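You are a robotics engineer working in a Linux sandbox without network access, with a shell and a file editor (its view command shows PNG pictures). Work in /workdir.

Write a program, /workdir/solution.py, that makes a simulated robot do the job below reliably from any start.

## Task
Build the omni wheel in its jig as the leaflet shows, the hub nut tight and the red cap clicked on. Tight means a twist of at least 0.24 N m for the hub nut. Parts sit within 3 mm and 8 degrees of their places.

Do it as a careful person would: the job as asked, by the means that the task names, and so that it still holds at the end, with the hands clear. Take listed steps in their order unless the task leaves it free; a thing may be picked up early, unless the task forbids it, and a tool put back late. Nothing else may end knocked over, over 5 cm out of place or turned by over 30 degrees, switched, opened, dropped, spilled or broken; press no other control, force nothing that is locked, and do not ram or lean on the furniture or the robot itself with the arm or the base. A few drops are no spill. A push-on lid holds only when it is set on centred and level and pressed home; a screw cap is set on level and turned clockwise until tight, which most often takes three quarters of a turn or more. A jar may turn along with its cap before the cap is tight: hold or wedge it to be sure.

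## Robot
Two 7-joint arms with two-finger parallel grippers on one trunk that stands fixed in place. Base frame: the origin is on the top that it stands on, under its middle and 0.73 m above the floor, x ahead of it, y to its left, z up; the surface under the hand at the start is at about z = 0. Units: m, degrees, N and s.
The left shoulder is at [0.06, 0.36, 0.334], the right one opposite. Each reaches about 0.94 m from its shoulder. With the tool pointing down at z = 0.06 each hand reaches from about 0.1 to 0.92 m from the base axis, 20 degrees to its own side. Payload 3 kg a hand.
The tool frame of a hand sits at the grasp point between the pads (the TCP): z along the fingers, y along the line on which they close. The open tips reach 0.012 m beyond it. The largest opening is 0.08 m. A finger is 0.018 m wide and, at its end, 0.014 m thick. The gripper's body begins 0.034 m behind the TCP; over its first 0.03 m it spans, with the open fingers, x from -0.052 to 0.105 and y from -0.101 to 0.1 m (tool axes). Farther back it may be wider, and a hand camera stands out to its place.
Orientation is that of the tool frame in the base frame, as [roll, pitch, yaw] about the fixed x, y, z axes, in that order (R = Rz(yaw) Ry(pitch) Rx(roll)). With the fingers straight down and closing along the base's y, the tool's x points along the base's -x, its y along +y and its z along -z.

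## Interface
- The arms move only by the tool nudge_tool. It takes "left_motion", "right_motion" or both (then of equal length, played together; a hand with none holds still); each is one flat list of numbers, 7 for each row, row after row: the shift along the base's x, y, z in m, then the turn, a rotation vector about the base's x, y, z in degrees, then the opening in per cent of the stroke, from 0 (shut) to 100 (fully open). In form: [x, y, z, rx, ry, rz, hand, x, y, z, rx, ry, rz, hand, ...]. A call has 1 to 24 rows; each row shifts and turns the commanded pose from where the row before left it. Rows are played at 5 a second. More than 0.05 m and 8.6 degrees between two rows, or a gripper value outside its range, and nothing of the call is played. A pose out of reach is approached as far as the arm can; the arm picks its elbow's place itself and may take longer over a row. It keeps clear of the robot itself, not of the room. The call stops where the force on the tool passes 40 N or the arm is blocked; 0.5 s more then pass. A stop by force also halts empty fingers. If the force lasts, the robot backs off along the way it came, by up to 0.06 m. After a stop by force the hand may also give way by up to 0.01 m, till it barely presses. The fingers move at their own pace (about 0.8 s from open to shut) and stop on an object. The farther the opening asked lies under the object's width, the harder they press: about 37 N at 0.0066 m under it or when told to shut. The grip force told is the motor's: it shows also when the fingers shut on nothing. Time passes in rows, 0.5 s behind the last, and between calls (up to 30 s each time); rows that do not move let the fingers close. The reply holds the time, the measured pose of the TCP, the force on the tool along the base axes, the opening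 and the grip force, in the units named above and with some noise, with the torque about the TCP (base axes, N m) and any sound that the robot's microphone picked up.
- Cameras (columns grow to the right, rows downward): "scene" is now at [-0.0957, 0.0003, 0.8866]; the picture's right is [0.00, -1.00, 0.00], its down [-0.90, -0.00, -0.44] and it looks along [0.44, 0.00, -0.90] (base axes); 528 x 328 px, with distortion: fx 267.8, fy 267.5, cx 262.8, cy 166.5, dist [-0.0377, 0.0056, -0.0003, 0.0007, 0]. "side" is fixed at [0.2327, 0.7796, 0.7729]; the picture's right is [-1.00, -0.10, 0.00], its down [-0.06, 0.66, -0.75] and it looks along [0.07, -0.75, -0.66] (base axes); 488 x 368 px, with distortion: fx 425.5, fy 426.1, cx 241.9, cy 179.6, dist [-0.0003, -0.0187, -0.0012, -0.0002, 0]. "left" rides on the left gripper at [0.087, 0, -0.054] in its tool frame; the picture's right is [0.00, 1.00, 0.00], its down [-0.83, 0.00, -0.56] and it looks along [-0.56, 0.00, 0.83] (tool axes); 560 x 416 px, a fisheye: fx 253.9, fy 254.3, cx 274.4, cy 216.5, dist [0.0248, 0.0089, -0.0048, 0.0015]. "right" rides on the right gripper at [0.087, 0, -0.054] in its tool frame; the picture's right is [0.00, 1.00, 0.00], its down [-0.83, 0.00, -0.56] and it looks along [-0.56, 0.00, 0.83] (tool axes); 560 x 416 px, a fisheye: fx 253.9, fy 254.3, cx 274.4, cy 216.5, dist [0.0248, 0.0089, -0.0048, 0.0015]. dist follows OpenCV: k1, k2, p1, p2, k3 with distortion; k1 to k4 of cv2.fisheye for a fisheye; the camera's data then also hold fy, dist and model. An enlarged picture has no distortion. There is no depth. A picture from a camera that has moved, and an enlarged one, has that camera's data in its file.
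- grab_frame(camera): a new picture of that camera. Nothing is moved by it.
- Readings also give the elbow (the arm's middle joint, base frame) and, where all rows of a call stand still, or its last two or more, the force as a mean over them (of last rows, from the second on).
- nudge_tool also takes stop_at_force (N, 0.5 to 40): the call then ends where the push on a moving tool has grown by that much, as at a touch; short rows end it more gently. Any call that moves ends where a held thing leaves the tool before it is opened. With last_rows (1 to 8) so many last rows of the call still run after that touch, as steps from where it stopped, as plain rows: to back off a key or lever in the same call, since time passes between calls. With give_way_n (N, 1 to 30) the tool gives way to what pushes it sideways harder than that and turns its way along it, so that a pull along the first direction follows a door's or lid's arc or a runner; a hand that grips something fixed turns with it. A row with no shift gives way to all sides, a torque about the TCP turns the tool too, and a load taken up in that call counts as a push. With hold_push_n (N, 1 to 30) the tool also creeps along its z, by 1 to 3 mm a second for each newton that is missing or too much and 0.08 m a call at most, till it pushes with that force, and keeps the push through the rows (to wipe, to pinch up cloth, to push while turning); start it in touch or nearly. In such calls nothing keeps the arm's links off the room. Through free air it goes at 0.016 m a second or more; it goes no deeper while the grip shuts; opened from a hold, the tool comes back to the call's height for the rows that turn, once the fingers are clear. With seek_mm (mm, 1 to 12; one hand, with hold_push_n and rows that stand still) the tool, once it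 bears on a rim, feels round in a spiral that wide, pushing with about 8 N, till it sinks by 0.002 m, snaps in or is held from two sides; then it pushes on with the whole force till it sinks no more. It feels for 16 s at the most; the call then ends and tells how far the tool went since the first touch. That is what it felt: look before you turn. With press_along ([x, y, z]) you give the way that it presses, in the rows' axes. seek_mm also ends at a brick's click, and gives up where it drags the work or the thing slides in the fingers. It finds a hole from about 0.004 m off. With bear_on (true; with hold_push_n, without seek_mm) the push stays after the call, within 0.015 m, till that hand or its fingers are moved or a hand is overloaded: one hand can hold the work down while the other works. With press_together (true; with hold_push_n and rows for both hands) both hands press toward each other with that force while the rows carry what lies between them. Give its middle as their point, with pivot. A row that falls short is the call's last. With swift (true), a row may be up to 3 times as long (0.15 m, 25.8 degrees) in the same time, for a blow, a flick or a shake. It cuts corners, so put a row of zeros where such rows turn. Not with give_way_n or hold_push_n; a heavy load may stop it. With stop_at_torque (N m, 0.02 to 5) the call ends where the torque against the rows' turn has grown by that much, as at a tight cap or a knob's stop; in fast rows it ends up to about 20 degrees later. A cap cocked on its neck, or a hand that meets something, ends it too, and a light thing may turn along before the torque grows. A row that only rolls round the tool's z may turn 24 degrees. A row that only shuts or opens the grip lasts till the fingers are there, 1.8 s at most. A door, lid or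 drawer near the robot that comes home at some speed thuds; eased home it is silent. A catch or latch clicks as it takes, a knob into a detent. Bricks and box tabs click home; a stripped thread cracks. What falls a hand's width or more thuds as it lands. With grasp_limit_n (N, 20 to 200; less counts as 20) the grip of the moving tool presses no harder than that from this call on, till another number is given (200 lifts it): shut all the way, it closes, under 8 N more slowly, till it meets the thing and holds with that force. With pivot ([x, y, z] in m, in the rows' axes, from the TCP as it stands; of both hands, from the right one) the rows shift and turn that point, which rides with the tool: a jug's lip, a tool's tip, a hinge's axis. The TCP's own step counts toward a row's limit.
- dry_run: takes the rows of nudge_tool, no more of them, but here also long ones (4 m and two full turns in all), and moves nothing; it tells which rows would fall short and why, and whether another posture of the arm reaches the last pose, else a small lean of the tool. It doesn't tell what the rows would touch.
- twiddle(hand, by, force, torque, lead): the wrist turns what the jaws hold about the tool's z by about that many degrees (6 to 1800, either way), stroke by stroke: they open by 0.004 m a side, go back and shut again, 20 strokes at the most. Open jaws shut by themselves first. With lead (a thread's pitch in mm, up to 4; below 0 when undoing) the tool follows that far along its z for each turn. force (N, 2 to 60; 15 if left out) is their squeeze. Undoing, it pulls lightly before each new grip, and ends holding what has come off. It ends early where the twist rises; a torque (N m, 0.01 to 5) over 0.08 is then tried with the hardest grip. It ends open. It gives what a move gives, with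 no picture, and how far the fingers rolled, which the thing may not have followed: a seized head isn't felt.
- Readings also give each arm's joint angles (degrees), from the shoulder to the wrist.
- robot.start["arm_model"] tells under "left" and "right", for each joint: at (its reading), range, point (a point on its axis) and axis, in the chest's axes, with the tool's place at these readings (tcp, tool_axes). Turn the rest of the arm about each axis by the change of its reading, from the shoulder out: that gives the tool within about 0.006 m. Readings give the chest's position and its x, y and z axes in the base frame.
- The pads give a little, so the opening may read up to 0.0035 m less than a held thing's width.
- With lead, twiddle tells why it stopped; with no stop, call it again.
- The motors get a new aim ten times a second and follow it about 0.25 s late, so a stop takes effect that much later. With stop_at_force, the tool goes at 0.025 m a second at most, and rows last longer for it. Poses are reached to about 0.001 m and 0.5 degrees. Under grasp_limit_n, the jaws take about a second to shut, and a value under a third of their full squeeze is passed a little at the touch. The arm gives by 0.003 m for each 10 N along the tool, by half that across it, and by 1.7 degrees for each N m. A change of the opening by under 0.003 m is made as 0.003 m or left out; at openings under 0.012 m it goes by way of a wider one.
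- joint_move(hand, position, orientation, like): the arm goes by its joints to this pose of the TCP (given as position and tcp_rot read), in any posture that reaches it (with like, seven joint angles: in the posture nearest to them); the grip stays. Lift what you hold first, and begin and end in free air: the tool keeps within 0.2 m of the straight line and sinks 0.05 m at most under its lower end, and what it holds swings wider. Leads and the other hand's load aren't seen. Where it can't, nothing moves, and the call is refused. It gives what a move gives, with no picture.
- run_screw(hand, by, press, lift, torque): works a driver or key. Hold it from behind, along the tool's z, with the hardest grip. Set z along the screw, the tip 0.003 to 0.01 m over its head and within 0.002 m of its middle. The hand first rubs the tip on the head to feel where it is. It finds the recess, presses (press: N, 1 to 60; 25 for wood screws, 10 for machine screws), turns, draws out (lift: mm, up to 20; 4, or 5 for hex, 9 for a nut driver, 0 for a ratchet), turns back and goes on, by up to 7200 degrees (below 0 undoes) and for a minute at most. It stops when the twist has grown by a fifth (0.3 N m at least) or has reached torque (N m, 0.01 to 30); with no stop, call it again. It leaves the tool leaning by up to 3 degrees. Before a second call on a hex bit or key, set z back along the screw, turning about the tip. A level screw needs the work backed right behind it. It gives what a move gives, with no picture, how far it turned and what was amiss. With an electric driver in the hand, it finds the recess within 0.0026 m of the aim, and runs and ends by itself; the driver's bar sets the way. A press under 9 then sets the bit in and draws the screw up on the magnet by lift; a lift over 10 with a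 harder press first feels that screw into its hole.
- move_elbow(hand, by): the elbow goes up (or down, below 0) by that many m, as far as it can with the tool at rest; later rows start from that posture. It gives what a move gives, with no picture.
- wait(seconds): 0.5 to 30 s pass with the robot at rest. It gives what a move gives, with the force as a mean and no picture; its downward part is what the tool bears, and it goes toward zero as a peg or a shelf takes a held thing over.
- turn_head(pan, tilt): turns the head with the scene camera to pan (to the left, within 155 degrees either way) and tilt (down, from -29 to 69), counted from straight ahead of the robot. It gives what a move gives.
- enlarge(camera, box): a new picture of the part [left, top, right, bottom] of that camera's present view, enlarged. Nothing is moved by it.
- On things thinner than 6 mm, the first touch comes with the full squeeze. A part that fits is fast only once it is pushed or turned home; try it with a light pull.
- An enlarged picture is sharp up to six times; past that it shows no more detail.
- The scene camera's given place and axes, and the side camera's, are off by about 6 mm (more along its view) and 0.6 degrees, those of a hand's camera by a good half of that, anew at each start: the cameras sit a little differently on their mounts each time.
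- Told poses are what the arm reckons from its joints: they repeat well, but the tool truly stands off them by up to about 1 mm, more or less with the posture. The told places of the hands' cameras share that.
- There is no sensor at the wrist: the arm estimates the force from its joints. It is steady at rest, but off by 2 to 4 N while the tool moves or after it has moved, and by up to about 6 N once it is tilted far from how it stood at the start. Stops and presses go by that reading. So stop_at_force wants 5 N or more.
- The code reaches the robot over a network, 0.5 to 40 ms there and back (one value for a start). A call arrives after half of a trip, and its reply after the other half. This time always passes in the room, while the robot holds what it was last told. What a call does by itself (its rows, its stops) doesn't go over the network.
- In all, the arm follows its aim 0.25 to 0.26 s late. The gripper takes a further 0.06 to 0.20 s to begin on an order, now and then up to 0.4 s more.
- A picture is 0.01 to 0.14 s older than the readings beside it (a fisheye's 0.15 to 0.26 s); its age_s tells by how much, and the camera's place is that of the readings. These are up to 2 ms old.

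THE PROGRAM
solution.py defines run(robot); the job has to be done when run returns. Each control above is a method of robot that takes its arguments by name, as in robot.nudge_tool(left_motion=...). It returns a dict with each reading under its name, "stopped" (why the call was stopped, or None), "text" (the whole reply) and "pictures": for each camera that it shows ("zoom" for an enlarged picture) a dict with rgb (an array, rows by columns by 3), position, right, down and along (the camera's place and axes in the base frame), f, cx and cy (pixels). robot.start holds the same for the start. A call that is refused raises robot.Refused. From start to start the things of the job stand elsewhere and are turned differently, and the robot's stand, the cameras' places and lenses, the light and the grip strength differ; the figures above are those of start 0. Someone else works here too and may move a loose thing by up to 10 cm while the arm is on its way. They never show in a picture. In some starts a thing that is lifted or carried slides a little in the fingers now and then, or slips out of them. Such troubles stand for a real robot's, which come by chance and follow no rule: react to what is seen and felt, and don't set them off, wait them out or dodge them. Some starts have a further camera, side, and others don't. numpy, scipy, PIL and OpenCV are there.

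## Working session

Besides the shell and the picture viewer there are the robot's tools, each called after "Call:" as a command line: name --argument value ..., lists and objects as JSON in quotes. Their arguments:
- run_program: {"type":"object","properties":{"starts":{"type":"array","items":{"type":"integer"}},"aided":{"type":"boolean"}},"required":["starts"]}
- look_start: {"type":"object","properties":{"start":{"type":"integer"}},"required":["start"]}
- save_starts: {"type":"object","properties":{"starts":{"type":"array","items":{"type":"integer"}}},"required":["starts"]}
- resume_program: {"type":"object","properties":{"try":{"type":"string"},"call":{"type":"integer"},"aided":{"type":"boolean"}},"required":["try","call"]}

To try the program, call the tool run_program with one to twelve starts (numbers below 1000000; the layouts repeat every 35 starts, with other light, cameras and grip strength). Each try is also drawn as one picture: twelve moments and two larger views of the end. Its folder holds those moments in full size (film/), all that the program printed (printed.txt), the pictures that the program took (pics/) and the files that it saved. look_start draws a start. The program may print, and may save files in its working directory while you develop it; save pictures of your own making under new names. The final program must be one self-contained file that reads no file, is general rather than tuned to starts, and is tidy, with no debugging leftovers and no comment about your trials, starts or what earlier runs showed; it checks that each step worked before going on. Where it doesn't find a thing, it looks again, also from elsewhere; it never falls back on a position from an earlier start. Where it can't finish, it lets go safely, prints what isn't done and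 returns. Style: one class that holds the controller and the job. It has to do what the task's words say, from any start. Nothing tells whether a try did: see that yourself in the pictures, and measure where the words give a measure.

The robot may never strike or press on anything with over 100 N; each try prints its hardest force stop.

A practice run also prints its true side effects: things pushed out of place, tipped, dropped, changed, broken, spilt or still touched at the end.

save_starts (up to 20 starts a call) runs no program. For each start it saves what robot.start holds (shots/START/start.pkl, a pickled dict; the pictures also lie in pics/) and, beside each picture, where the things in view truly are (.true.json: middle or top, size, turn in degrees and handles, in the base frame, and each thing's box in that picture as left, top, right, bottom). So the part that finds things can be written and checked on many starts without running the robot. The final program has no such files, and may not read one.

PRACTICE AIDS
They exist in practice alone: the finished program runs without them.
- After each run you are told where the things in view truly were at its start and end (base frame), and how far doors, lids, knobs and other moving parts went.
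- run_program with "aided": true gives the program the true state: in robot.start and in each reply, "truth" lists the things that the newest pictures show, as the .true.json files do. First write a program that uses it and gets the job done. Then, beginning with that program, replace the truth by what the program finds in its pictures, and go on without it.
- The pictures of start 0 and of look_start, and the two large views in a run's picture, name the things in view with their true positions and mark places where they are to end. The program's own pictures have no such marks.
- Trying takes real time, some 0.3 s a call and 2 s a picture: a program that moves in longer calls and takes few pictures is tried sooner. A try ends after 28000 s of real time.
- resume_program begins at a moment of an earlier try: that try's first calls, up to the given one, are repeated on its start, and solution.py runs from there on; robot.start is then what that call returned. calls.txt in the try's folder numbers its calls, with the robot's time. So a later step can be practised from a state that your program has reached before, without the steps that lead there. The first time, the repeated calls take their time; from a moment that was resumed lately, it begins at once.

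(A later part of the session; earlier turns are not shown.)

```bash
cd /workdir && wc -l src/*.py && cat src/f_job.py | sed -n 1,480p
```

```text
   93 src/a_geom.py
  207 src/b_shapes.py
  263 src/c_vision.py
  117 src/d_arm.py
  113 src/e_parts.py
  919 src/f_job.py
 1712 total
# ------------------------------------------------------------------ the job

class WheelBuilder:
    """Finds the parts and puts them together in the jig, each with the hand that reaches it best.
    A step that cannot be done raises RuntimeError."""

    def __init__(self, robot):
        self.robot, self.state, self.settled = robot, robot.start, True
        self.random = np.random.default_rng(0)
        self.things, self.steps = make_things(), make_steps()
        self.scene_error = pose()
        self.barred, self.table, self.rack_may_move = [], None, True
        self.clicks, self.twist = 0, 0.0
        self.arms = {}
        import os, json; self.drops = json.load(open("/workdir/tmp/drop.json")) if os.path.exists("/workdir/tmp/drop.json") else {}  #DBG
        if robot.start["time"] > 0: return  #DBG
        for hand in HANDS:
            lens = robot.start["pictures"][hand]
            self.arms[hand] = Record(lens=lens, mount=inverse(self.tool(hand)) @ told_camera(lens), twist=np.zeros(6),
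                                     aim=self.tool(hand), opening=STROKE, load=None)

    def log(self, *words):  #DBG
        def show(w):  #DBG
            if isinstance(w, np.ndarray) and w.shape == (4, 4):  #DBG
                e = Rotation.from_matrix(w[:3, :3]).as_euler("xyz", degrees=True)  #DBG
                return "(%.1f %.1f %.1f | %.1f %.1f %.1f)" % (*(w[:3, 3] / MM), *e)  #DBG
            if isinstance(w, np.ndarray):  #DBG
                return "[" + " ".join(("%.1f" % x).replace(".0", "") for x in w.ravel()) + "]"  #DBG
            return "%.2f" % w if isinstance(w, (float, np.floating)) else str(w)  #DBG
        with open("log.txt", "a") as f:  #DBG
            print("%6.1f" % self.state["time"], *map(show, words), file=f)  #DBG

    def dump(self, k):  #DBG
        import pickle  #DBG
        self.act("wait", seconds=0.5); self.log("dump", k)  #DBG
        pickle.dump(dict(k=k, arms=self.arms, scene_error=self.scene_error, ground=self.table, twist=self.twist, things={t.name: (t.pose, t.slot, t.fixed) for t in self.things.values()}), open("state_%.1f.pkl" % self.state["time"], "wb"))  #DBG

    def resume(self):  #DBG
        import pickle, glob  #DBG
        if self.arms: return 0  #DBG
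        d = pickle.load(open(sorted(glob.glob("/workdir/runs/*/state_%.1f.pkl" % self.state["time"]))[-1], "rb"))  #DBG
        self.arms, self.scene_error, self.table = d["arms"], d["scene_error"], d["ground"]  #DBG
        for n, (p, s, f) in d["things"].items(): t = self.things[n]; t.pose, t.slot, t.fixed, t.belief = p, s if s is None else min(SLOTS, key=lambda x: apart(x, s)), f, 1  #DBG
        self.twist = d.get("twist", 0)  #DBG
        for hand in HANDS: self.arms[hand].aim = self.tool(hand)  #DBG
        for n in self.drops.get("astray", []): self.things[n].astray = True  #DBG
        return d["k"] or 1e-9 and -1  #DBG

    def sketch(self, picture, shape, place, others, name):  #DBG
        self.count = getattr(self, "count", 0) + 1  #DBG
        im = np.clip(picture.lens["rgb"][:, :, ::-1] * (120 / max(np.median(picture.lens["rgb"]), 60)), 0, 255).astype(np.uint8).copy()  #DBG
        for p in edges_in(picture, shape, place, others)[0][::2]:  #DBG
            cv2.circle(im, tuple(np.rint(p * 8).astype(int).tolist()), 8, (0, 255, 0), -1, cv2.LINE_AA, 3)  #DBG
        cv2.imwrite("v%03d_%d_%s.jpg" % (self.count, self.state["time"], name.replace(" ", "_")), im)  #DBG

    # -------------------------------------------------------------- readings and moves

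    def tool(self, hand):
        axes = Rotation.from_euler("xyz", self.state[hand + "_tcp_rot"], degrees=True)
        return frame(self.state[hand + "_position"], axes.as_matrix())

    def joints(self, hand):
        return np.array(self.state[hand + "_joint angles"])

    def gap(self, hand):
        return self.state[hand + "_finger_gap"]

    def act(self, control, **arguments):
        """Calls one of the robot's controls; tells whether it ran to its end."""
        self.state, self.settled = getattr(self.robot, control)(**arguments), False
        self.clicks += any(sound in str(self.state.get("heard")) for sound in ("snap", "click"))
        if self.state["stopped"]:  #DBG
            self.log("     stopped:", *[self.tool(h) for h in HANDS if "left the tool" in self.state["stopped"] and self.arms[h].load], str(self.state["stopped"]).replace("the force on the tool changed by as much as was asked; the commanded pose now lies on the row's line, as far along as the tool got", "touch")[:200])  #DBG
        for text in self.state["text"].split("\n"):  #DBG
            if "sound" in text or "heard" in text:  #DBG
                self.log("     SOUND", text, self.state.get("heard"))  #DBG
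        return not self.state["stopped"]

    def settle(self):
        if not self.settled:
            self.act("wait", seconds=0.5)
            self.settled = True

    def rows_to(self, hand, goal, pitch):
        arm = self.arms[hand]
        shift = goal[:3, 3] - arm.aim[:3, 3]
        turn = Rotation.from_matrix(goal[:3, :3] @ arm.aim[:3, :3].T).as_rotvec(degrees=True)
        count = int(max(np.linalg.norm(shift) / pitch, np.linalg.norm(turn) / 6)) + 1
        return np.tile(np.r_[shift / count, turn / count, 100 * arm.opening / STROKE], (count, 1))

    def can_glide(self, hand, goal):
        text = self.robot.dry_run(**{hand + "_motion": self.rows_to(hand, goal, 0.02).ravel().tolist()})["text"]
        if "every row is in reach" not in text:  #DBG
            self.log("     dry run:", text[:300])  #DBG
        return "every row is in reach" in text

    def glide(self, hand, goal, pitch=0.02, **options):
        """Moves the tool along a straight line; tells whether it got to the end."""
        arm, rows = self.arms[hand], self.rows_to(hand, goal, pitch)
        done = all(self.act("nudge_tool", **{hand + "_motion": rows[k:k + 24].ravel().tolist()}, **options)
                   for k in range(0, len(rows), 24))
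        here, way = self.tool(hand), unit(goal[:3, 3] - arm.aim[:3, 3])
        give = 0.4 * abs(self.state[hand + "_force"][2]) * done
        arm.aim = goal if done else frame(goal[:3, 3] + way * (way @ (here[:3, 3] - goal[:3, 3])), goal[:3, :3])
        if not is_within(arm.aim, here, spread(3, 3, 4 + give, 3, 3, 3)):
            self.log("     off aim", arm.aim, here, self.state["text"][-200:])  #DBG
            arm.aim, done = here, False
        return done

    def rise(self, hand, height, pitch=0.02):
        return self.glide(hand, raised(self.arms[hand].aim, height), pitch)

    def roll(self, hand, angle):
        """Turns the tool about its z till the arm's last joint stands at about this angle."""
        turn = (angle - self.joints(hand)[6]) * MIRROR[hand][1]
        for _ in range(3):
            self.glide(hand, self.arms[hand].aim @ pose(yaw=turn / 3))

    def set_fingers(self, hand, opening):
        self.arms[hand].opening = opening
        self.glide(hand, self.arms[hand].aim)

    def swing(self, hand, joints):
        """Moves the joints straight to a posture, in pieces; tells whether they got there."""
        start = self.joints(hand)
        count = int(np.abs((joints - start) / [40, 30, 40, 30, 50, 50, 90]).max()) + 1
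        for posture in np.linspace(start, joints, count + 1)[1:]:
            tool = forward(hand, posture)[0]
            try:
                done = self.act("joint_move", hand=hand, position=tool[:3, 3].tolist(), like=posture.tolist(),
                                orientation=Rotation.from_matrix(tool[:3, :3]).as_euler("xyz", degrees=True).tolist())
            except self.robot.Refused:
                import sys; self.log("     refused", hand, start, posture, sys.exc_info()[1])  #DBG
                return False
            self.arms[hand].aim = tool if done else self.tool(hand)
            if not done:
                self.check_load(hand)
                return False
        if np.abs(self.joints(hand) - joints).max() > 10:  #DBG
            self.log("     other posture", hand, joints, self.joints(hand))  #DBG
        return True

    def follow_route(self, hand, joints):
        """Takes an arm to a posture by a clear way; tells whether it got there. Right beside the
        robot's own body the hand goes straight up and down, as the joints cannot be swung there."""
        height, goal = self.clear_above(hand, self.joints(hand))[0], forward(hand, joints)[0]
        if height:
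            self.rise(hand, height)
        height, joints = self.clear_above(hand, joints)
        for detour in range(5):
            route = self.route(hand, joints, detour)
            if len(route) and all(self.swing(hand, posture) for posture in route):
                return not height or self.can_glide(hand, goal) and self.glide(hand, goal, stop_at_force=12)
        self.log("     NO WAY", hand, self.joints(hand), joints)  #DBG
        return False

    def park(self, hands=HANDS):
        for hand in hands:
            if np.abs(self.joints(hand) - PARKED).max() > 8 and not self.follow_route(hand, PARKED):
                raise RuntimeError(f"the {hand} arm cannot get out of the way")

    def travel(self, way):
        """Takes a hand to the start of a way, with the other one parked; tells whether it got there."""
        self.park([hand for hand in HANDS if hand != way.hand])
        arrived = self.follow_route(way.hand, way.joints)
        if not arrived:
            self.barred.append((way.hand, way.tool))
        return arrived

    # -------------------------------------------------------------- keeping clear

    def known(self):
        return [thing for thing in self.things.values() if thing.pose is not None]

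    def clearance(self, hand, joints, gap, near=None):
        """For each posture, the room that the arm has from the robot and from all else. When it is
        at work near some things, the fingers and their load may touch these and the table."""
        tool, centres = forward(hand, joints)
        load, tips = self.arms[hand].load, finger_balls(gap)
        if load is not None:
            tips = np.vstack([tips, np.insert(carry(load.pose, load.part.shape.points[::9]), 3, 0, axis=1)])
        balls = np.vstack([hand_balls(), tips])
        points = balls[:, :3] @ np.swapaxes(tool[:, :3, :3], 1, 2) + tool[:, None, :3, 3]
        own = [between_balls(points, balls[:, 3], centres[:, UPPER], RADII[UPPER]),
               (from_trunk(points) - balls[:, 3]).min(1), (from_trunk(centres[:, FAR]) - RADII[FAR]).min(1)]
        points, radii = np.concatenate([centres[:, OUTER], points], 1), np.r_[RADII[OUTER], balls[:, 3]]
        other = HANDS[hand == "left"]
        other_tool, other_centres = forward(other, self.joints(other) if near is None else PARKED)
        own.append(between_balls(points, radii, np.vstack([other_centres, carry(other_tool, [[0, 0, -0.06]])]),
                                 np.r_[RADII, 0.11]) - 0.02)

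        def least(distances, may_touch):
            return (distances - radii)[:, :-len(tips) if may_touch else None].min(1)

        room = [least(points[..., 2] - 0.02, False) if near is None else least(points[..., 2], True)]
        for thing in self.known():
            local = carry(inverse(thing.pose), points)
            if thing.name == "leaflet":
                room.append(least(np.minimum(thing.shape.distance(local) - 0.015, 0.26 - local[..., 1]), False))
            elif (np.linalg.norm(local - thing.shape.middle, axis=-1) - radii).min() < thing.shape.radius + 0.03:
                room.append(least(thing.shape.distance(local), thing.name in (near or ())))
        return np.stack([np.min(own, 0), np.min(room, 0)], 1)

    def above(self, hand, joints, height):
        """The posture nearest to this one that has the tool higher by so much, or else the same."""
        choice = postures(hand, raised(forward(hand, joints)[0], height)) if height > 0.01 else ()
        return choice[np.abs(choice - joints).sum(1).argmin()] if len(choice) else joints

    def clear_above(self, hand, joints):
        """How far a hand has to rise from a posture to be well clear of the robot, and its posture there."""
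        heights = np.arange(5) * 0.03
        choice = np.array([self.above(hand, joints, height) for height in heights])
        best = (np.minimum(self.clearance(hand, choice, self.gap(hand))[:, 0], 14 * MM) - heights / 30).argmax()
        return heights[best], choice[best]

    def route(self, hand, end, detour):
        """The shortest clear way to a posture by way of others; a detour shuns the plainest ways."""
        start, gap = self.joints(hand), self.gap(hand)
        nodes = [start, end, PARKED]
        for posture in (start, end, (start + end) / 2):
            for level in (0.11, 0.16, 0.22, 0.3, 0.4):
                higher = self.above(hand, posture, level - forward(hand, posture)[0][2, 3])
                if higher is not posture:
                    nodes.append(posture := higher)
        count = 25 * (1 + detour)
        mixes = self.random.dirichlet([0.7] * 3, count) @ nodes[:3] + self.random.normal(0, 15, (count, 7))
        nodes = np.vstack([nodes, np.clip(mixes, LOWEST + 5, HIGHEST - 5)])
        clear = self.clearance(hand, nodes, gap)
        usable = (clear > (-4 * MM, 15 * MM)).all(1) | (np.arange(len(nodes)) < 3)
        nodes, clear = nodes[usable], clear[usable]
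        lengths = np.linalg.norm((nodes[:, None] - nodes) * [1, 1, 1, 1, 0.6, 0.6, 0.3], axis=2) + 10
        lengths *= self.random.uniform(1, 1 + detour, lengths.shape)
        lengths[0, 1] *= not detour
        checked = set()
        while True:
            before, path = dijkstra(lengths, indices=0, return_predecessors=True)[1], [1]
            while path[0] > 0:
                path.insert(0, before[path[0]])
            if path[0] < 0:
                return []
            legs = [leg for leg in zip(path, path[1:]) if leg not in checked]
            if not legs:
                if len(path) > 2:  #DBG
                    self.log("     via", hand, *[forward(hand, nodes[k])[0] for k in path[1:-1]])  #DBG
                return nodes[path[1:]]
            a, b = legs[0]
            checked.add((a, b))
            along = np.linspace(nodes[a], nodes[b], int(lengths[a, b] / 2) + 2)
            need = np.minimum((5 * MM, 25 * MM), np.minimum(clear[a], clear[b]) - 2 * MM)
            if (self.clearance(hand, along, gap) < need).any():
                lengths[a, b] = lengths[b, a] = 0

    def reach(self, hand, tool, lift=0.0, gap=STROKE, near=()):
        """The best posture from which a hand can go straight down by lift to a pose, or None."""
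        if any(hand == other and is_within(tool, place, spread(*[10] * 6)) for other, place in self.barred):
            return None
        ends = []
        for place in (tool, raised(tool, lift)):
            choice = postures(hand, place)
            choice = choice[awkwardness(choice) < 9]
            if not len(choice):
                return None
            clear = self.clearance(hand, choice, gap, near)
            cost = awkwardness(choice) + 2 * (np.maximum(0, 1 - clear / (15 * MM)) ** 2).sum(1)
            ends.append((choice, np.where((clear > (-14 * MM, 0)).all(1), cost, np.inf)))
        (low, low_cost), (high, high_cost) = ends
        change = np.abs(low[:, None] - high).max(2)
        cost = (low_cost[:, None] + high_cost) / 2 + (change / 35) ** 3 + np.abs(high - self.joints(hand)).sum(1) / 500
        best = np.unravel_index(cost.argmin(), cost.shape)
        return Record(hand=hand, tool=tool, joints=high[best[1]], cost=cost[best]) if cost[best] < 15 else None

    def best_way(self, hand, part, place, grip, lift, near):
        """The best way for a hand to a grip on a part that is at a place, or None."""
        return cheapest([self.reach(hand, likeness @ grip.pose, lift, grip.opening, near)
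                         for likeness in likenesses(part.shape, place)])

    def way_to_seat(self, hand, part, grip, step):
        seat = raised(self.things[step.base].pose @ step.seat, part.let_go)
        near = [thing.name for thing in self.known() if thing.fixed]
        return self.best_way(hand, part, seat, grip, part.hover - part.let_go, near)

    def touching(self, part, place):
        """The names of a part and of the things that it touches at a place."""
        return [part.name] + [thing.name for thing in self.known() if thing.name != "leaflet" and
                              thing.shape.distance(carry(inverse(thing.pose) @ place, part.shape.points)).min() < MM]

    def way_to_part(self, hand, part, grip):
        way = self.best_way(hand, part, part.pose, grip, HOVER, self.touching(part, part.pose))
        if way:
            way.part, way.grip = part, grip
            way.cost += grip.cost
        return way

    # -------------------------------------------------------------- looking

    def view(self, hand):
        arm = self.arms[hand]
        return make_view(arm.lens, twisted(self.tool(hand) @ arm.mount, arm.twist))

    def enlarge(self, camera, box):
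        self.settle()
        data = self.robot.enlarge(camera=camera, box=box.tolist())["pictures"]["zoom"]
        if camera == "scene":
            return make_picture(data, self.scene_error @ told_camera(data))
        picture = make_picture(data, twisted(told_camera(data), self.arms[camera].twist))
        picture.tool = told_camera(data) @ inverse(self.arms[camera].mount)
        return picture

    def blockers(self, hand, name):
        """What may stand between a hand's camera and a thing."""
        tool, load = self.tool(hand), self.arms[hand].load
        others = [(thing.shape, thing.pose) for thing in self.known()
                  if thing.name != name and apart(thing.pose, tool) < 0.13]
        if load is not None and load.part.name != name:
            others.append((load.part.shape, tool @ load.pose))
        return others + [(fingers_shape(self.gap(hand)), tool)]

    def measure(self, hand, thing, prior, span, sigma):
        """Fits a thing in a close-up of the place where it should be."""
        shape, telling = self.shape_of(thing), np.r_[np.ones(4), thing.name not in ROLLERS, thing.shape.period > 0]
        box = box_round(self.view(hand), carry(prior, shape.points), 4 * MM + span[:3].max())
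        if box is None:
            raise RuntimeError(f"the {hand} camera does not face the {thing.name}")
        picture = self.enlarge(hand, box)
        others = self.blockers(hand, thing.name)
        seen = max((fit(picture, shape, prior, share * span * telling, sigma * telling, others)
                    for share in (0, 0.3, 1)), key=lambda seen: seen.score)
        seen.picture = picture
        self.log("   see", thing.name, seen.pose, "off", twist_between(prior, seen.pose) / spread(*[1] * 6), "score", seen.score, "cover", seen.cover)  #DBG
        self.sketch(picture, shape, seen.pose, self.blockers(hand, thing.name), thing.name)  #DBG
        import pickle; pickle.dump(dict(name=thing.name, hand=hand, lens=picture.lens, camera=picture.camera, tool=picture.tool, prior=prior, span=span, sigma=sigma, pose=seen.pose, score=seen.score, gap=self.gap(hand), time=self.state["time"], poses={t.name: t.pose for t in self.known()}, slots=[t.name for t in self.things.values() if t.slot is not None], load=self.arms[hand].load and (self.arms[hand].load.part.name, self.arms[hand].load.pose)), open("m%03d.pkl" % self.count, "wb"))  #DBG
        return seen

    def shape_of(self, thing):
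        """What is to be seen of a thing: the rack comes with its rollers."""
        if thing.name != "rack":
            return thing.shape
        rollers = [(part.shape, part.slot) for part in self.things.values() if part.slot is not None]
        return joined([(thing.shape, pose())] + rollers, thing.shape.period)

    def put(self, thing, place):
        """Notes where a thing is; the rollers in the rack go with it."""
        thing.pose = place if thing.pose is None else nearest_likeness(thing.shape, place, thing.pose)
        for part in self.things.values():
            if thing.name == "rack" and part.slot is not None:
                part.pose = thing.pose @ part.slot

    def plan_view(self, camera, view, low, high, tiles, pitch):
        """A plan of the table between two corners, from enlarged tiles of a camera's view."""
        x, y = np.meshgrid(*np.linspace(low, high, 25).T)
        box = box_round(view, np.stack([x.ravel(), y.ravel(), 0 * x.ravel()], 1), 0.01)
        plan = make_plan([self.enlarge(camera, tile) for tile in tiles_of(box, tiles)],
                         low - 0.05, high + (0.25, 0.1), pitch)
        for hand in HANDS:
            column = np.array([(0, -0.36, 0.03), (0.06, -0.36, 0.03), (0.06, -0.36, 0.12), (0.06, -0.36, 0.22)])
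            for centre in np.vstack([column * MIRROR[hand], forward(hand, self.joints(hand))[1]]):
                rule_out(plan, centre + 0.06 * np.vstack([np.eye(3), -np.eye(3)]))
        rule_out(plan, np.array(list(itertools.product((-0.1, 0.06), (-0.03, 0.03), (0, 0.12)))))
        return plan

    def identify(self, plan, wanted, low, high):
        """Looks for things in a plan view, one after the other; tells which of them remain in doubt."""
        for thing in self.known():
            if thing.name not in wanted and thing.belief > thing.least:
                rule_out(plan, carry(thing.pose, thing.shape.points))
        for thing in (self.things[name] for name in wanted):
            shape = self.shape_of(thing)
            hits = [seen for rest in thing.rests[:None if thing.astray or thing.misses else 1]
                    for seen in hunt(plan, shape, rest, low, high, 6)
                    if (not thing.colours or colour_at(plan, shape, seen.pose) in thing.colours)
                    and sum(apart(seen.pose, miss) < 0.02 for miss in thing.misses) < 2]
            self.log("      hits", thing.name, *["%.2f%s(%.0f %.0f %.0f)" % (s.score, colour_at(plan, shape, s.pose)[0], *(s.pose[:2, 3] / MM), yaw_of(s.pose)) for s in hits[:3]])  #DBG
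            best = max(hits, key=lambda seen: seen.score, default=None)
            if best and best.score > min(thing.least, thing.belief):
                self.put(thing, best.pose)
                thing.belief = best.score
                if best.score > thing.least:
                    rule_out(plan, carry(thing.pose, shape.points))
        cv2.imwrite("plan_%d.jpg" % self.state["time"], np.clip(plan.lens["rgb"][:, :, ::-1] * (0.8 + 0.5 * plan.open[..., None]), 0, 255).astype(np.uint8))  #DBG
        return [name for name in wanted if self.things[name].belief <= self.things[name].least]

    def survey(self, wanted):
        """Looks over the whole table with the head's camera; tells what remains in doubt."""
        self.park()
        self.act("turn_head", pan=0, tilt=64)
        self.settle()
        data = self.robot.grab_frame(camera="scene")["pictures"]["scene"]
        view = make_view(data, self.scene_error @ told_camera(data))
        plan = self.plan_view("scene", view, TABLE_LOW, TABLE_HIGH, 3, 1.25 * MM)
        return self.identify(plan, wanted, TABLE_LOW, TABLE_HIGH)

    def look_round(self, wanted):
        """Looks with the hands' cameras where the arms' columns hide the table from the head."""
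        for hand in HANDS:
            y = -0.52 * MIRROR[hand][1]
            way = wanted and self.reach(hand, pose(0.36, y, 0.32, 180) @ DOWN)
            if way and self.travel(way):
                low, high = np.array([-0.08, y - 0.2]), np.array([0.5, y + 0.2])
                wanted = self.identify(self.plan_view(hand, self.view(hand), low, high, 2, MM), wanted, low, high)
        return wanted

    def look_near(self, thing, points):
        """Looks down round points of the table with a hand's camera till a thing is seen; tells whether it is."""
        for point in map(np.array, points):
            cameras = [pose(*point, 0.3, yaw) @ DOWN @ pose(pitch=-20) for yaw in range(0, 360, 45)]
            way = cheapest([self.reach(hand, camera @ pose(*-self.arms[hand].mount[:3, 3]))
                            for hand in HANDS for camera in cameras])
            if way and self.travel(way):
                plan = self.plan_view(way.hand, self.view(way.hand), point - 0.16, point + 0.16, 2, MM)
                if not self.identify(plan, [thing.name], point - 0.15, point + 0.15):
                    return True
        return False

    def search_again(self, thing):
        """Looks for a thing that is not where it was: near by if it fell, then for all the loose
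        things anew, and at last all over the table from close up."""
        thing.belief, thing.pose = NO_BELIEF, None
        last_place = [miss[:2, 3] for miss in thing.misses[:1]]
        if thing.astray and self.look_near(thing, last_place):
            return
        wanted = [other.name for other in self.things.values() if not other.fixed and other.slot is None]
        wanted.sort(key=lambda name: name != thing.name or len(thing.misses) < 3)
        if thing.name in self.survey(wanted) and self.look_round([thing.name]):
            self.look_near(thing, last_place + TABLE_GRID)
        if thing.pose is None:
            raise RuntimeError(f"the {thing.name} is nowhere to be seen")

    def calibrate(self, hand):
        """Finds how a hand's camera sits on its mount by looking at the jig from all sides;
        returns the jig's pose."""
        arm, jig = self.arms[hand], self.things["jig"]
        away = unit((jig.pose[:3, 3] - SHOULDER * MIRROR[hand])[:2])
        for shift in (0, 0.04, 0.08):
            over = pose(*(jig.pose[:2, 3] + shift * away), 0.14, yaw_of(jig.pose))
            ways = [self.reach(hand, over @ pose(yaw=yaw) @ DOWN) for yaw in range(0, 360, 45)]
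            ways = sorted((way for way in ways if way and way.cost < 6), key=lambda way: way.joints[6])
            if len(ways) >= 4:
                break
        sightings, guess = [], jig.pose
        for k in sorted({round(share * (len(ways) - 1)) for share in np.linspace(0, 1, 4) if ways}):
            if not self.travel(ways[k]):
                continue
            doubt = 14 if sightings else 28
            seen = self.measure(hand, jig, guess, spread(doubt, doubt, 18, 0, 0, 3), spread(20, 20, 12, 0.6, 0.6, 3))
            if seen.score > 0.4:
                sightings.append((seen.picture.camera, inverse(seen.picture.camera) @ seen.pose, seen.information))
                guess = pose(*seen.pose[:2, 3], 0, yaw_of(seen.pose))
        if len(sightings) < 2:
            raise RuntimeError("the jig was not seen from near by")
        arm.twist, place, agreeing = solve_mount(sightings, guess)
        if agreeing < 2:
            raise RuntimeError(f"the {hand} camera's views of the jig do not agree")
        self.log("calibrated", hand, arm.twist / spread(*[1] * 6), place)  #DBG
        return place

    def take_stock(self):
        """Finds all the things, and sets the head's camera right by what the hands see of the jig."""
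        self.survey([name for name in self.things if name not in ROLLERS])
        for thing in (self.things["leaflet"], self.things["jig"]):
            if thing.belief <= thing.least:
                self.search_again(thing)
            thing.fixed = True
        for hand in HANDS:
            correction = self.calibrate(hand) @ inverse(self.things["jig"].pose)
            self.scene_error = correction @ self.scene_error
            for thing in self.known():
                thing.pose = correction @ thing.pose
        self.look_round([thing.name for thing in self.things.values()
                         if thing.belief <= thing.least and thing.slot is None and not thing.fixed])
        points = np.vstack([carry(thing.pose, thing.shape.points) for thing in self.known()]
                           + [(0.06, -0.45, 0), (0.06, 0.45, 0)])
        self.table = cv2.convexHull(points[points[:, 2] < 0.03, :2].astype(np.float32))

    # -------------------------------------------------------------- picking

    def ways_for(self, step, parts):
        """The ways to parts for a step: with grips that lead on to the seat, or else with movers."""
        ways = []
        for hand, grip in itertools.product(HANDS, parts[0].grips):
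            onward = self.way_to_seat(hand, parts[0], grip, step)
```

```bash
cd /workdir && sed -n 480,919p src/f_job.py
```

```text
            onward = self.way_to_seat(hand, parts[0], grip, step)
            for way in filter(None, [self.way_to_part(hand, part, grip) for part in parts if onward]):
                way.cost, way.is_final = way.cost + onward.cost, True
                ways.append(way)
        if least_cost(ways) > 7:
            for hand, part, grip in itertools.product(HANDS, parts, parts[0].movers):
                if way := self.way_to_part(hand, part, grip):
                    way.cost, way.is_final = way.cost + 5, False
                    ways.append(way)
        return ways

    def choose(self, step):
        """The best way to a part for this step, or None if a guess at its place has to be dropped."""
        parts = [self.things[name] for name in step.parts if not self.things[name].fixed]
        parts = [part for part in parts if part.astray] or parts
        for part in parts:
            if part.pose is None:
                self.search_again(part if part.slot is None else self.things["rack"])
        ways = self.ways_for(step, parts)
        if least_cost(ways) > 7.5 and self.rack_may_move and all(part.slot is not None for part in parts):
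            self.shift_rack(step, parts)
            ways = self.ways_for(step, parts)
        if not ways:
            if parts[0].slot is not None or parts[0].belief > parts[0].least:
                raise RuntimeError("no hand reaches the part")
            parts[0].misses, parts[0].pose = parts[0].misses + [parts[0].pose] * 2, None
        return cheapest(ways)

    def room_at(self, points, things):
        return np.min([thing.shape.distance(carry(inverse(thing.pose), points)) for thing in things], 0)

    def best_shift(self, step, rollers):
        """The small shift of the rack, if any, after which its rollers are easiest to reach."""
        rack = self.things["rack"]
        start, rim = rack.pose, carry(rack.pose, rack.shape.points * (1, 1, 0.2))
        others = [thing for thing in self.known() if thing is not rack and thing.slot is None]
        options = []
        for shift in RACK_SHIFT * spin(2, np.arange(0, 360, 30))[..., 0]:
            swept = np.vstack([rim + share * shift for share in (0.4, 0.7, 1)])
            if self.room_at(swept, others).min() > 4 * MM and from_trunk(swept).min() > from_trunk(rim).min(initial=0.01):
                self.put(rack, pose(*shift) @ start)
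                cost = sum(least_cost(self.ways_for(step, [roller])) for roller in rollers)
                options.append(Record(shift=pose(*shift), cost=cost))
        self.put(rack, start)
        return cheapest(options).shift if options else None

    def shift_rack(self, step, rollers):
        """Takes the rack by its inner rails and draws it a little aside, once at the most."""
        rack = self.things["rack"]
        for attempt in range(4):
            ways = [self.way_to_part(hand, rack, grip) for hand in HANDS for grip in rack.movers]
            shift, way = self.best_shift(step, rollers), cheapest(ways)
            self.log("shift rack", shift, way and way.cost)  #DBG
            if shift is None or way is None:
                return
            if self.grasp(way) is not None:
                held = inverse(self.tool(way.hand)) @ rack.pose
                self.glide(way.hand, shift @ self.arms[way.hand].aim, 4 * MM, stop_at_force=15)
                self.put(rack, self.tool(way.hand) @ held)
                self.rack_may_move, self.barred = False, []
                self.set_fingers(way.hand, way.grip.opening)
                self.rise(way.hand, HOVER)
                return

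    def spot(self, hand, part):
        """Measures a part from above, after the rack if it lies there; tells whether it is there."""
        span, sigma = (12, 0, 0, 8), (10, 0.5, 0.1, 8)
        for thing in ([] if part.slot is None else [self.things["rack"]]) + [part]:
            if thing.astray:
                span, sigma = (15, 5, 0, 12), (15, 3, 4, 12)
            seen = self.measure(hand, thing, thing.pose, table_spread(thing.pose, *span), table_spread(thing.pose, *sigma))
            if seen.score < 0.45:
                thing.misses.append(thing.pose)
                if len(thing.misses) > 1:
                    thing.slot = None
                if thing.slot is None:
                    self.search_again(thing)
                else:
                    thing.astray = True
                return False
            self.put(thing, seen.pose)
            thing.belief, span = 1.0, (2, 0, 0, 2)
        return True

    def grasp(self, way):
        """Shuts the fingers on a thing; returns its pose, or None if they are not on it."""
        hand, part, grip = way.hand, way.part, way.grip
        self.log("pick", part.name, hand, way.tool, way.joints, way.cost)  #DBG
        if not self.travel(way):
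            return None
        self.set_fingers(hand, grip.opening)
        if not self.spot(hand, part):
            return None
        place = nearest_likeness(part.shape, part.pose, way.tool @ inverse(grip.pose))
        tool = place @ grip.pose
        if not self.reach(hand, tool, HOVER, grip.opening, self.touching(part, place)):
            return None
        self.glide(hand, raised(tool, HOVER))
        if not (self.can_glide(hand, tool) and self.glide(hand, tool, stop_at_force=9)):
            self.barred.append((hand, tool))
            self.glide(hand, raised(tool, HOVER))
            return None
        seen = self.measure(hand, part, place, table_spread(place, 4, 0, 0, 4), table_spread(place, 4, 0.5, 0.1, 4))
        if seen.score > 0.4:
            centred = frame(np.r_[(seen.pose @ grip.pose)[:2, 3], tool[2, 3]], (seen.pose @ grip.pose)[:3, :3])
            if not is_within(centred, self.tool(hand), spread(1, 0.7, 5, 5, 5, 1.5)):
                self.glide(hand, centred, stop_at_force=9)
            self.set_fingers(hand, 0)
            self.log("   gap", self.gap(hand) / MM, self.state[hand + "_gripper_force"])  #DBG
            if -4.5 * MM < self.gap(hand) - grip.width < 2.5 * MM:
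                return place
            self.set_fingers(hand, grip.opening)
        self.glide(hand, raised(tool, HOVER))
        return None

    def pick(self, way):
        """Takes a part from the table; tells whether it is in the hand."""
        hand, part, place = way.hand, way.part, self.grasp(way)
        if place is not None:
            self.arms[hand].load = Record(part=part, grip=way.grip, pose=inverse(way.grip.pose), gap=self.gap(hand),
                                          origin=place, slot=part.slot)
            part.pose, part.slot, part.astray, part.misses = None, None, False, []
            self.rise(hand, 10 * MM, 3 * MM)
            self.rise(hand, HOVER - 10 * MM)
            self.test_drop(hand, part)  #DBG
        return self.check_load(hand)

    def test_drop(self, hand, part):  #DBG
        key = part.name.split()[0] if part.name in ROLLERS else part.name  #DBG
        if self.drops.get(key, 0) > 0 and self.check_load(hand):  #DBG
            self.drops[key] -= 1; arm = self.arms[hand]  #DBG
            rng = np.random.default_rng(int(self.tool(hand)[0, 3] * 1e5)); side = rng.uniform(-1, 1, 2) * self.drops.get("sway", 0) * MM  #DBG
            if key == "hub": self.glide(hand, raised(arm.aim, -0.03) @ pose(pitch=self.drops.get("tilt", 0) * rng.choice([-1, 1])))  #DBG
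            rows = [[*side, 0, 0, 0, 0, 100 * arm.load.grip.opening / STROKE]] * 3 + [[*-side, 0, 0, 0, 0, 100 * arm.load.grip.opening / STROKE]] * 3  #DBG
            self.act("nudge_tool", **{hand + "_motion": np.ravel(rows).tolist()}); self.rise(hand, 0.04 * (key == "hub")); self.set_fingers(hand, 0); self.act("wait", seconds=1)  #DBG
            self.log("TEST DROP", part.name)  #DBG

    def check_load(self, hand):
        """Tells whether the hand still holds a part; if that fell, notes where it should have landed."""
        arm, load = self.arms[hand], self.arms[hand].load
        if load is not None and self.gap(hand) < load.gap - 6 * MM:
            self.log("LOST", arm.load.part.name, self.tool(hand)); cv2.imwrite("lost_%d_%s.jpg" % (self.state["time"], arm.load.part.name.replace(" ", "_")), self.robot.grab_frame(camera=hand)["pictures"][hand]["rgb"][:, :, ::-1])  #DBG
            part, place = load.part, self.tool(hand) @ load.pose
            is_back = apart(place, load.origin) < 0.015
            part.pose, part.slot = (load.origin, load.slot) if is_back else (self.landing(part, place), None)
            part.astray, arm.load = True, None
        return arm.load is not None

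    def landing(self, part, place):
        """Where a part comes to rest, on the table or on another thing, if it sinks from a place."""
        lowest = pose(*place[:2, 3], 0, yaw_of(place)) @ part.rests[0]
        for height in np.arange(0.12, 0, -2 * MM):
            if len(self.touching(part, raised(lowest, height))) > 1:
                return raised(lowest, height)
        return lowest

    def free_places(self, part, near):
        """Where a part may be laid, the best first, as poses and slots: the rack's empty slots for a
        roller, and places among the things on the table where it would lie clear of all."""
        for slot in SLOTS * (part.name in ROLLERS):
            if not any(thing.slot is slot for thing in self.things.values()):
                yield self.things["rack"].pose @ slot, slot
        x, y = np.meshgrid(np.arange(0.16, 0.62, 0.02), np.arange(-0.5, 0.51, 0.02))
        spots = np.stack([x.ravel(), y.ravel(), 0 * x.ravel()], 1)
        room = np.min([self.room_at(spots, self.known()), from_trunk(spots) - 0.05,
                       self.room_at(spots, [self.things["leaflet"]]) - 0.05], 0)
        radii = [np.hypot(*carry(rest, part.shape.points)[:, :2].T).max() for rest in part.rests]
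        merit = np.minimum(room - radii[0], 0.05) - 0.08 * np.linalg.norm(spots - near, axis=1)
        for k, (rest, radius) in itertools.product(np.argsort(-merit)[::2], zip(part.rests, radii)):
            if room[k] > radius + 0.012 and cv2.pointPolygonTest(self.table, spots[k, :2], True) > radius:
                for yaw in (0, 45) if is_upright(rest) else self.random.uniform(0, 360, 2):
                    yield pose(*spots[k, :2], 0, yaw) @ rest, None

    def way_to_free_place(self, hand):
        """A way to lay the part in the hand where it can be taken with a proper grip, or else stood up."""
        load, ways = self.arms[hand].load, []
        for place, slot in self.free_places(load.part, self.tool(hand)[:3, 3]):
            near = self.touching(load.part, place)
            if way := self.best_way(hand, load.part, place, load.grip, HOVER, near):
                grips, toll = (load.part.grips[:1], 0) if is_upright(place) else (load.part.righters, 8)
                again = [self.best_way(other, load.part, place, grip, HOVER, near) for other in HANDS for grip in grips]
                way.place, way.slot, way.cost = place, slot, max(way.cost - 1.5, least_cost(again)) + toll
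                ways.append(way)
                if way.cost < 2.5 or len(ways) > 40:
                    break
        if not ways:
            raise RuntimeError(f"there is no free place for the {load.part.name}")
        self.log("set down", load.part.name, cheapest(ways).place, cheapest(ways).joints, cheapest(ways).cost)  #DBG
        return cheapest(ways)

    def set_down(self, hand):
        """Lays the part in the hand in a free place."""
        load, way = self.arms[hand].load, self.way_to_free_place(hand)
        while not self.travel(way) and self.check_load(hand):
            way = self.way_to_free_place(hand)
        part, place, slot = load.part, way.place, way.slot
        self.look_at_load(hand)
        if self.check_load(hand):
            if slot is None:
                place = nearest_likeness(part.shape, place, self.tool(hand) @ load.pose)
                self.glide(hand, raised(place, 20 * MM) @ inverse(load.pose), stop_at_force=9)
                self.glide(hand, raised(place, -5 * MM) @ inverse(load.pose), 2 * MM, stop_at_force=6)
            else:
                place = self.look_at_seat(hand, Record(base="rack", seat=slot))
                self.lower(hand, place, 0)
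        if self.check_load(hand):
            self.let_go(hand)
            part.pose, part.slot = place, slot
        self.glide(hand, raised(way.tool, HOVER))

    # -------------------------------------------------------------- fitting

    def look_at_load(self, hand):
        """Measures how the part sits in the hand; tells whether it is there, as far as can be seen."""
        if not self.check_load(hand):
            return False
        load = self.arms[hand].load
        slide = 10 - 8.5 * np.abs(load.grip.pose[:3, 1]) ** 4
        seen = self.measure(hand, load.part, self.tool(hand) @ load.pose,
                            spread(*slide, 0, 12, 0), spread(*slide, 1, 12, 2))
        if seen.score > 0.5 and seen.cover > 0.3:
            load.pose = inverse(seen.picture.tool) @ seen.pose
        return seen.score > 0.5 or seen.cover <= 0.3

    def look_at_seat(self, hand, step):
        """Measures the thing that takes the part in the hand; returns the part's pose on it."""
        load, base = self.arms[hand].load, self.things[step.base]
        seen = self.measure(hand, base, base.pose, spread(3, 3, 0, 0, 0, 2), spread(2, 2, 0.3, 0.2, 0.2, 2))
        if seen.score > 0.4:
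            self.put(base, seen.pose)
        return nearest_likeness(load.part.shape, base.pose @ step.seat, self.tool(hand) @ load.pose)

    def lower(self, hand, seat, depth):
        """Feeds the part in the hand down to a height over its seat. Where it meets an edge, it pecks
        round the spot at which it sank deepest. Tells whether it got there."""
        load = self.arms[hand].load

        def height():
            return (self.tool(hand) @ load.pose)[2, 3] - seat[2, 3]

        self.glide(hand, raised(seat, height()) @ inverse(load.pose))
        self.glide(hand, raised(seat, load.part.entry + 3 * MM) @ inverse(load.pose), stop_at_force=9)
        target, slack = seat, 3 * MM if load.part.name in ROLLERS else 1.5 * MM
        centre, lowest, count = seat, np.inf, 0
        for peck in range(14):
            self.glide(hand, raised(target, depth - 1.5 * MM) @ inverse(load.pose), 2 * MM, stop_at_force=7)
            self.log("   peck", peck, "height", height() / MM, "err", ((self.tool(hand) @ load.pose)[:2, 3] - seat[:2, 3]) / MM, np.array(self.state[hand + "_force"]))  #DBG
            if not self.check_load(hand) or height() > depth + slack and not self.look_at_load(hand):
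                return False
            if height() < depth + slack:
                return True
            if height() < lowest - 0.6 * MM:
                centre, lowest, count = target, height(), 0
            count += 1
            aside = 0.5 * np.sqrt(count) * spin(2, 137.5 * peck)[:2, 0]
            target = pose(*(aside * MM)) @ centre @ pose(yaw=0.8 * np.sin(2.1 * peck))
            self.rise(hand, 2 * MM)
            self.glide(hand, raised(target, height()) @ inverse(load.pose))
        return False

    def let_go(self, hand):
        arm = self.arms[hand]
        part = arm.load.part
        part.pose = self.tool(hand) @ arm.load.pose
        self.set_fingers(hand, arm.load.grip.opening)
        arm.load = None

    def bring_to_seat(self, hand, step):
        """Lowers the part in the hand onto its seat; returns that, or None if it does not get there."""
        load = self.arms[hand].load
        part, is_fastener = load.part, load.part.name in ("nut", "cap")
        way = self.way_to_seat(hand, part, load.grip, step)
        self.log("fit", part.name, hand, *([way.tool, way.joints, way.cost] if way else []))  #DBG
        if not (way and self.travel(way)):
            return None
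        slip = spread(2, 2, 6, 3, 3, 9) if is_fastener else spread(8, 2, 12, 3, 8, 9)
        for attempt in range(3):
            if not (self.look_at_load(hand) and is_within(inverse(load.grip.pose), load.pose, slip)):
                return None
            seat = self.look_at_seat(hand, step)
            if self.lower(hand, seat, part.entry if is_fastener else part.let_go):
                return seat
            self.rise(hand, seat[2, 3] + part.hover - (self.tool(hand) @ load.pose)[2, 3])
        return None

    def push_home(self, hand, part, force, stir):
        """Presses on a part's highest point with the shut fingers, which stir round by so much."""
        top = max(carry(part.pose, part.tops), key=lambda point: point[2])
        near = [thing.name for thing in self.known() if thing.fixed] + [part.name]
        ways = [self.reach(hand, pose(*top, yaw) @ pose(z=12 * MM) @ DOWN, HOVER, 0, near) for yaw in range(0, 360, 15)]
        way = cheapest(ways)
        self.log("   push home", top / MM, way and way.tool)  #DBG
        if way and self.travel(way):
            self.set_fingers(hand, 0)
            self.glide(hand, raised(way.tool, 3 * MM), stop_at_force=9)
            ring = np.vstack([np.zeros((4, 3)), stir * spin(2, np.arange(0, 360, 30))[..., 0], np.zeros((2, 3))])
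            rows = np.pad(np.diff(ring, axis=0), ((0, 0), (0, 4)))
            self.act("nudge_tool", **{hand + "_motion": rows.ravel().tolist()}, hold_push_n=force)
            self.log("   pushed", self.tool(hand), np.array(self.state[hand + "_force"]))  #DBG
            self.arms[hand].aim = self.tool(hand)
            self.glide(hand, raised(way.tool, HOVER))
            self.set_fingers(hand, STROKE)

    def see_home(self, hand, part, seat, clicks):
        """Makes sure that a part sits in its seat, with a push if need be; tells whether it does.
        The cap should also have added to the clicks heard."""
        for attempt in range(4):
            seen = self.measure(hand, part, seat, spread(3, 3, 4, 0, 0, 4), spread(3, 3, 3, 3, 4, 4))
            if seen.score < 0.5:
                seen = self.measure(hand, part, raised(seat, part.entry / 2),
                                    spread(9, 9, 4 + part.entry / 2 / MM, 0, 0, 6), spread(9, 9, 30, 4, 4, 6))
            if seen.score < 0.4:
                break
            part.pose = seen.pose
            is_silent = part.name == "cap" and self.clicks == clicks and not attempt
            if is_within(seat, seen.pose, part.leeway) and not is_silent:
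                part.pose = pose(*seen.pose[:2, 3], seat[2, 3], yaw_of(seen.pose))
                return True
            self.log("NOT SEATED")  #DBG
            if attempt < 3:
                self.push_home(hand, part, *((30, 0) if part.name == "cap" else (7, (1.5 + 1.5 * attempt) * MM)))
        return False

    def fit_part(self, hand, step):
        """Sets the part in the hand on its seat; tells whether it is there."""
        load, clicks = self.arms[hand].load, self.clicks
        part, seat = load.part, self.bring_to_seat(hand, step)
        if seat is not None:
            goal = seat @ inverse(load.pose)
            if part.name == "nut":
                self.screw_on(hand, goal)
            else:
                if part.name == "cap":
                    self.glide(hand, raised(goal, -10 * MM), MM, stop_at_force=34)
                    self.log("   press", (self.tool(hand)[2, 3] - goal[2, 3]) / MM, np.array(self.state[hand + "_force"]))  #DBG
                    self.glide(hand, goal)
                self.let_go(hand)
            self.rise(hand, goal[2, 3] + part.let_go + 50 * MM - self.arms[hand].aim[2, 3])
        elif self.check_load(hand):
            self.set_down(hand)
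            return False
        else:
            seat = nearest_likeness(part.shape, self.things[step.base].pose @ step.seat, part.pose)
            if part.name == "nut" or apart(part.pose, seat) > 0.01:
                return False
            self.set_fingers(hand, load.grip.opening)
        part.fixed = self.see_home(hand, part, seat, clicks) and not (part.name == "nut" and self.twist < TIGHT_ENOUGH)
        part.astray = not part.fixed
        return part.fixed

    def turn_on(self, hand):
        """Turns the tool a little in the way that tightens; returns the twist that it feels."""
        self.glide(hand, self.arms[hand].aim @ pose(yaw=2))
        return self.state[hand + "_ft_torque"][2]

    def tighten(self, hand, wrist):
        """Turns the nut on with a hard grip, a little at a time, past this angle of the last joint;
        returns the highest twist that it bore."""
        opening, twists = self.arms[hand].opening, []
        self.roll(hand, np.clip(wrist, LOWEST[6] + 70, HIGHEST[6] - 70) - 50 * MIRROR[hand][1])
        idle = np.median([self.turn_on(hand) for _ in range(5)])
        self.set_fingers(hand, 0)
        while len(twists) < 45 and max(twists, default=0) < TIGHT:
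            twists.append(self.turn_on(hand) - idle)
        self.log("      twists", idle, np.rint(np.array(twists) * 100))  #DBG
        self.set_fingers(hand, opening)
        return max(twists)

    def screw_on(self, hand, goal):
        """Runs the nut down the stud, watching how far it has come, and tightens it."""
        arm, wrist = self.arms[hand], self.joints(hand)[6]
        nut, seat = arm.load.part, goal @ arm.load.pose
        self.glide(hand, raised(goal, nut.entry - 4 * MM), MM, stop_at_force=5)
        height = self.tool(hand)[2, 3] - goal[2, 3]
        self.log("   touch at", height / MM, np.array(self.state[hand + "_force"]))  #DBG
        centred = seat @ arm.load.grip.pose
        nut.pose, arm.opening, arm.load = seat, arm.load.grip.opening, None
        for _ in range(10):
            runs_freely = self.act("twiddle", hand=hand, by=720, force=20, torque=0.1, lead=1.5)
            arm.aim = self.tool(hand)
            self.log("   twiddle", arm.aim, self.state["fingers rolled"], self.state["strokes"], self.joints(hand))  #DBG
            seen = self.measure(hand, nut, raised(seat, max(height - 2 * MM, 0)), spread(3, 3, 5), spread(3, 3, 5, 1, 1))
            if seen.score < 0.3:
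                return
            height = seen.pose[2, 3] - seat[2, 3]
            self.glide(hand, raised(nearest_likeness(nut.shape, centred, arm.aim), height))
            if not runs_freely and height < 1.5 * MM:
                self.twist = max(self.twist, self.tighten(hand, wrist))
                if self.twist >= TIGHT_ENOUGH:
                    return
        raise RuntimeError("the nut does not come tight")

    # -------------------------------------------------------------- the whole job

    def do_step(self, step):
        self.log("STEP", step.title)  #DBG
        for attempt in range(25):
            way = self.choose(step)
            if not (way and self.pick(way)):
                continue
            if not way.is_final:
                self.set_down(way.hand)
            elif self.fit_part(way.hand, step):
                return
        raise RuntimeError(f"all tries with the {step.title} failed")

    def withdraw(self):
        """Lays down what the hands hold, if need be right where they are, and takes them out of the way."""
        for hand in filter(self.check_load, HANDS):
            with suppress(RuntimeError, self.robot.Refused):
                self.set_down(hand)
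            if self.check_load(hand):
                self.glide(hand, raised(self.arms[hand].aim, -self.tool(hand)[2, 3]), stop_at_force=6)
                self.let_go(hand)
                self.rise(hand, HOVER)
        self.park()

    def build(self):
        to_do = list(self.steps)
        try:
            first = self.resume()  #DBG
            if first: self.take_stock = lambda: 0; to_do = to_do[max(first, 0):]  #DBG
            self.take_stock()
            while to_do:
                self.dump(len(self.steps) - len(to_do))  #DBG
                if len(self.steps) - len(to_do) >= self.drops.get("until", 99): break  #DBG
                self.do_step(to_do[0])
                del to_do[0]
            print(f"The wheel is built; the nut bore a twist of {self.twist:.2f} N m.")
        except (RuntimeError, ValueError, self.robot.Refused) as trouble:
            import traceback; self.log("FAILED", trouble, traceback.format_exc())  #DBG
            print(f"Stopped: {trouble}. Not done: {', '.join(step.title for step in to_do)}.")
        try:
            self.withdraw()
        except (RuntimeError, self.robot.Refused) as trouble:
            print(f"The hands are not parked: {trouble}.")


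def run(robot):
    WheelBuilder(robot).build()
```

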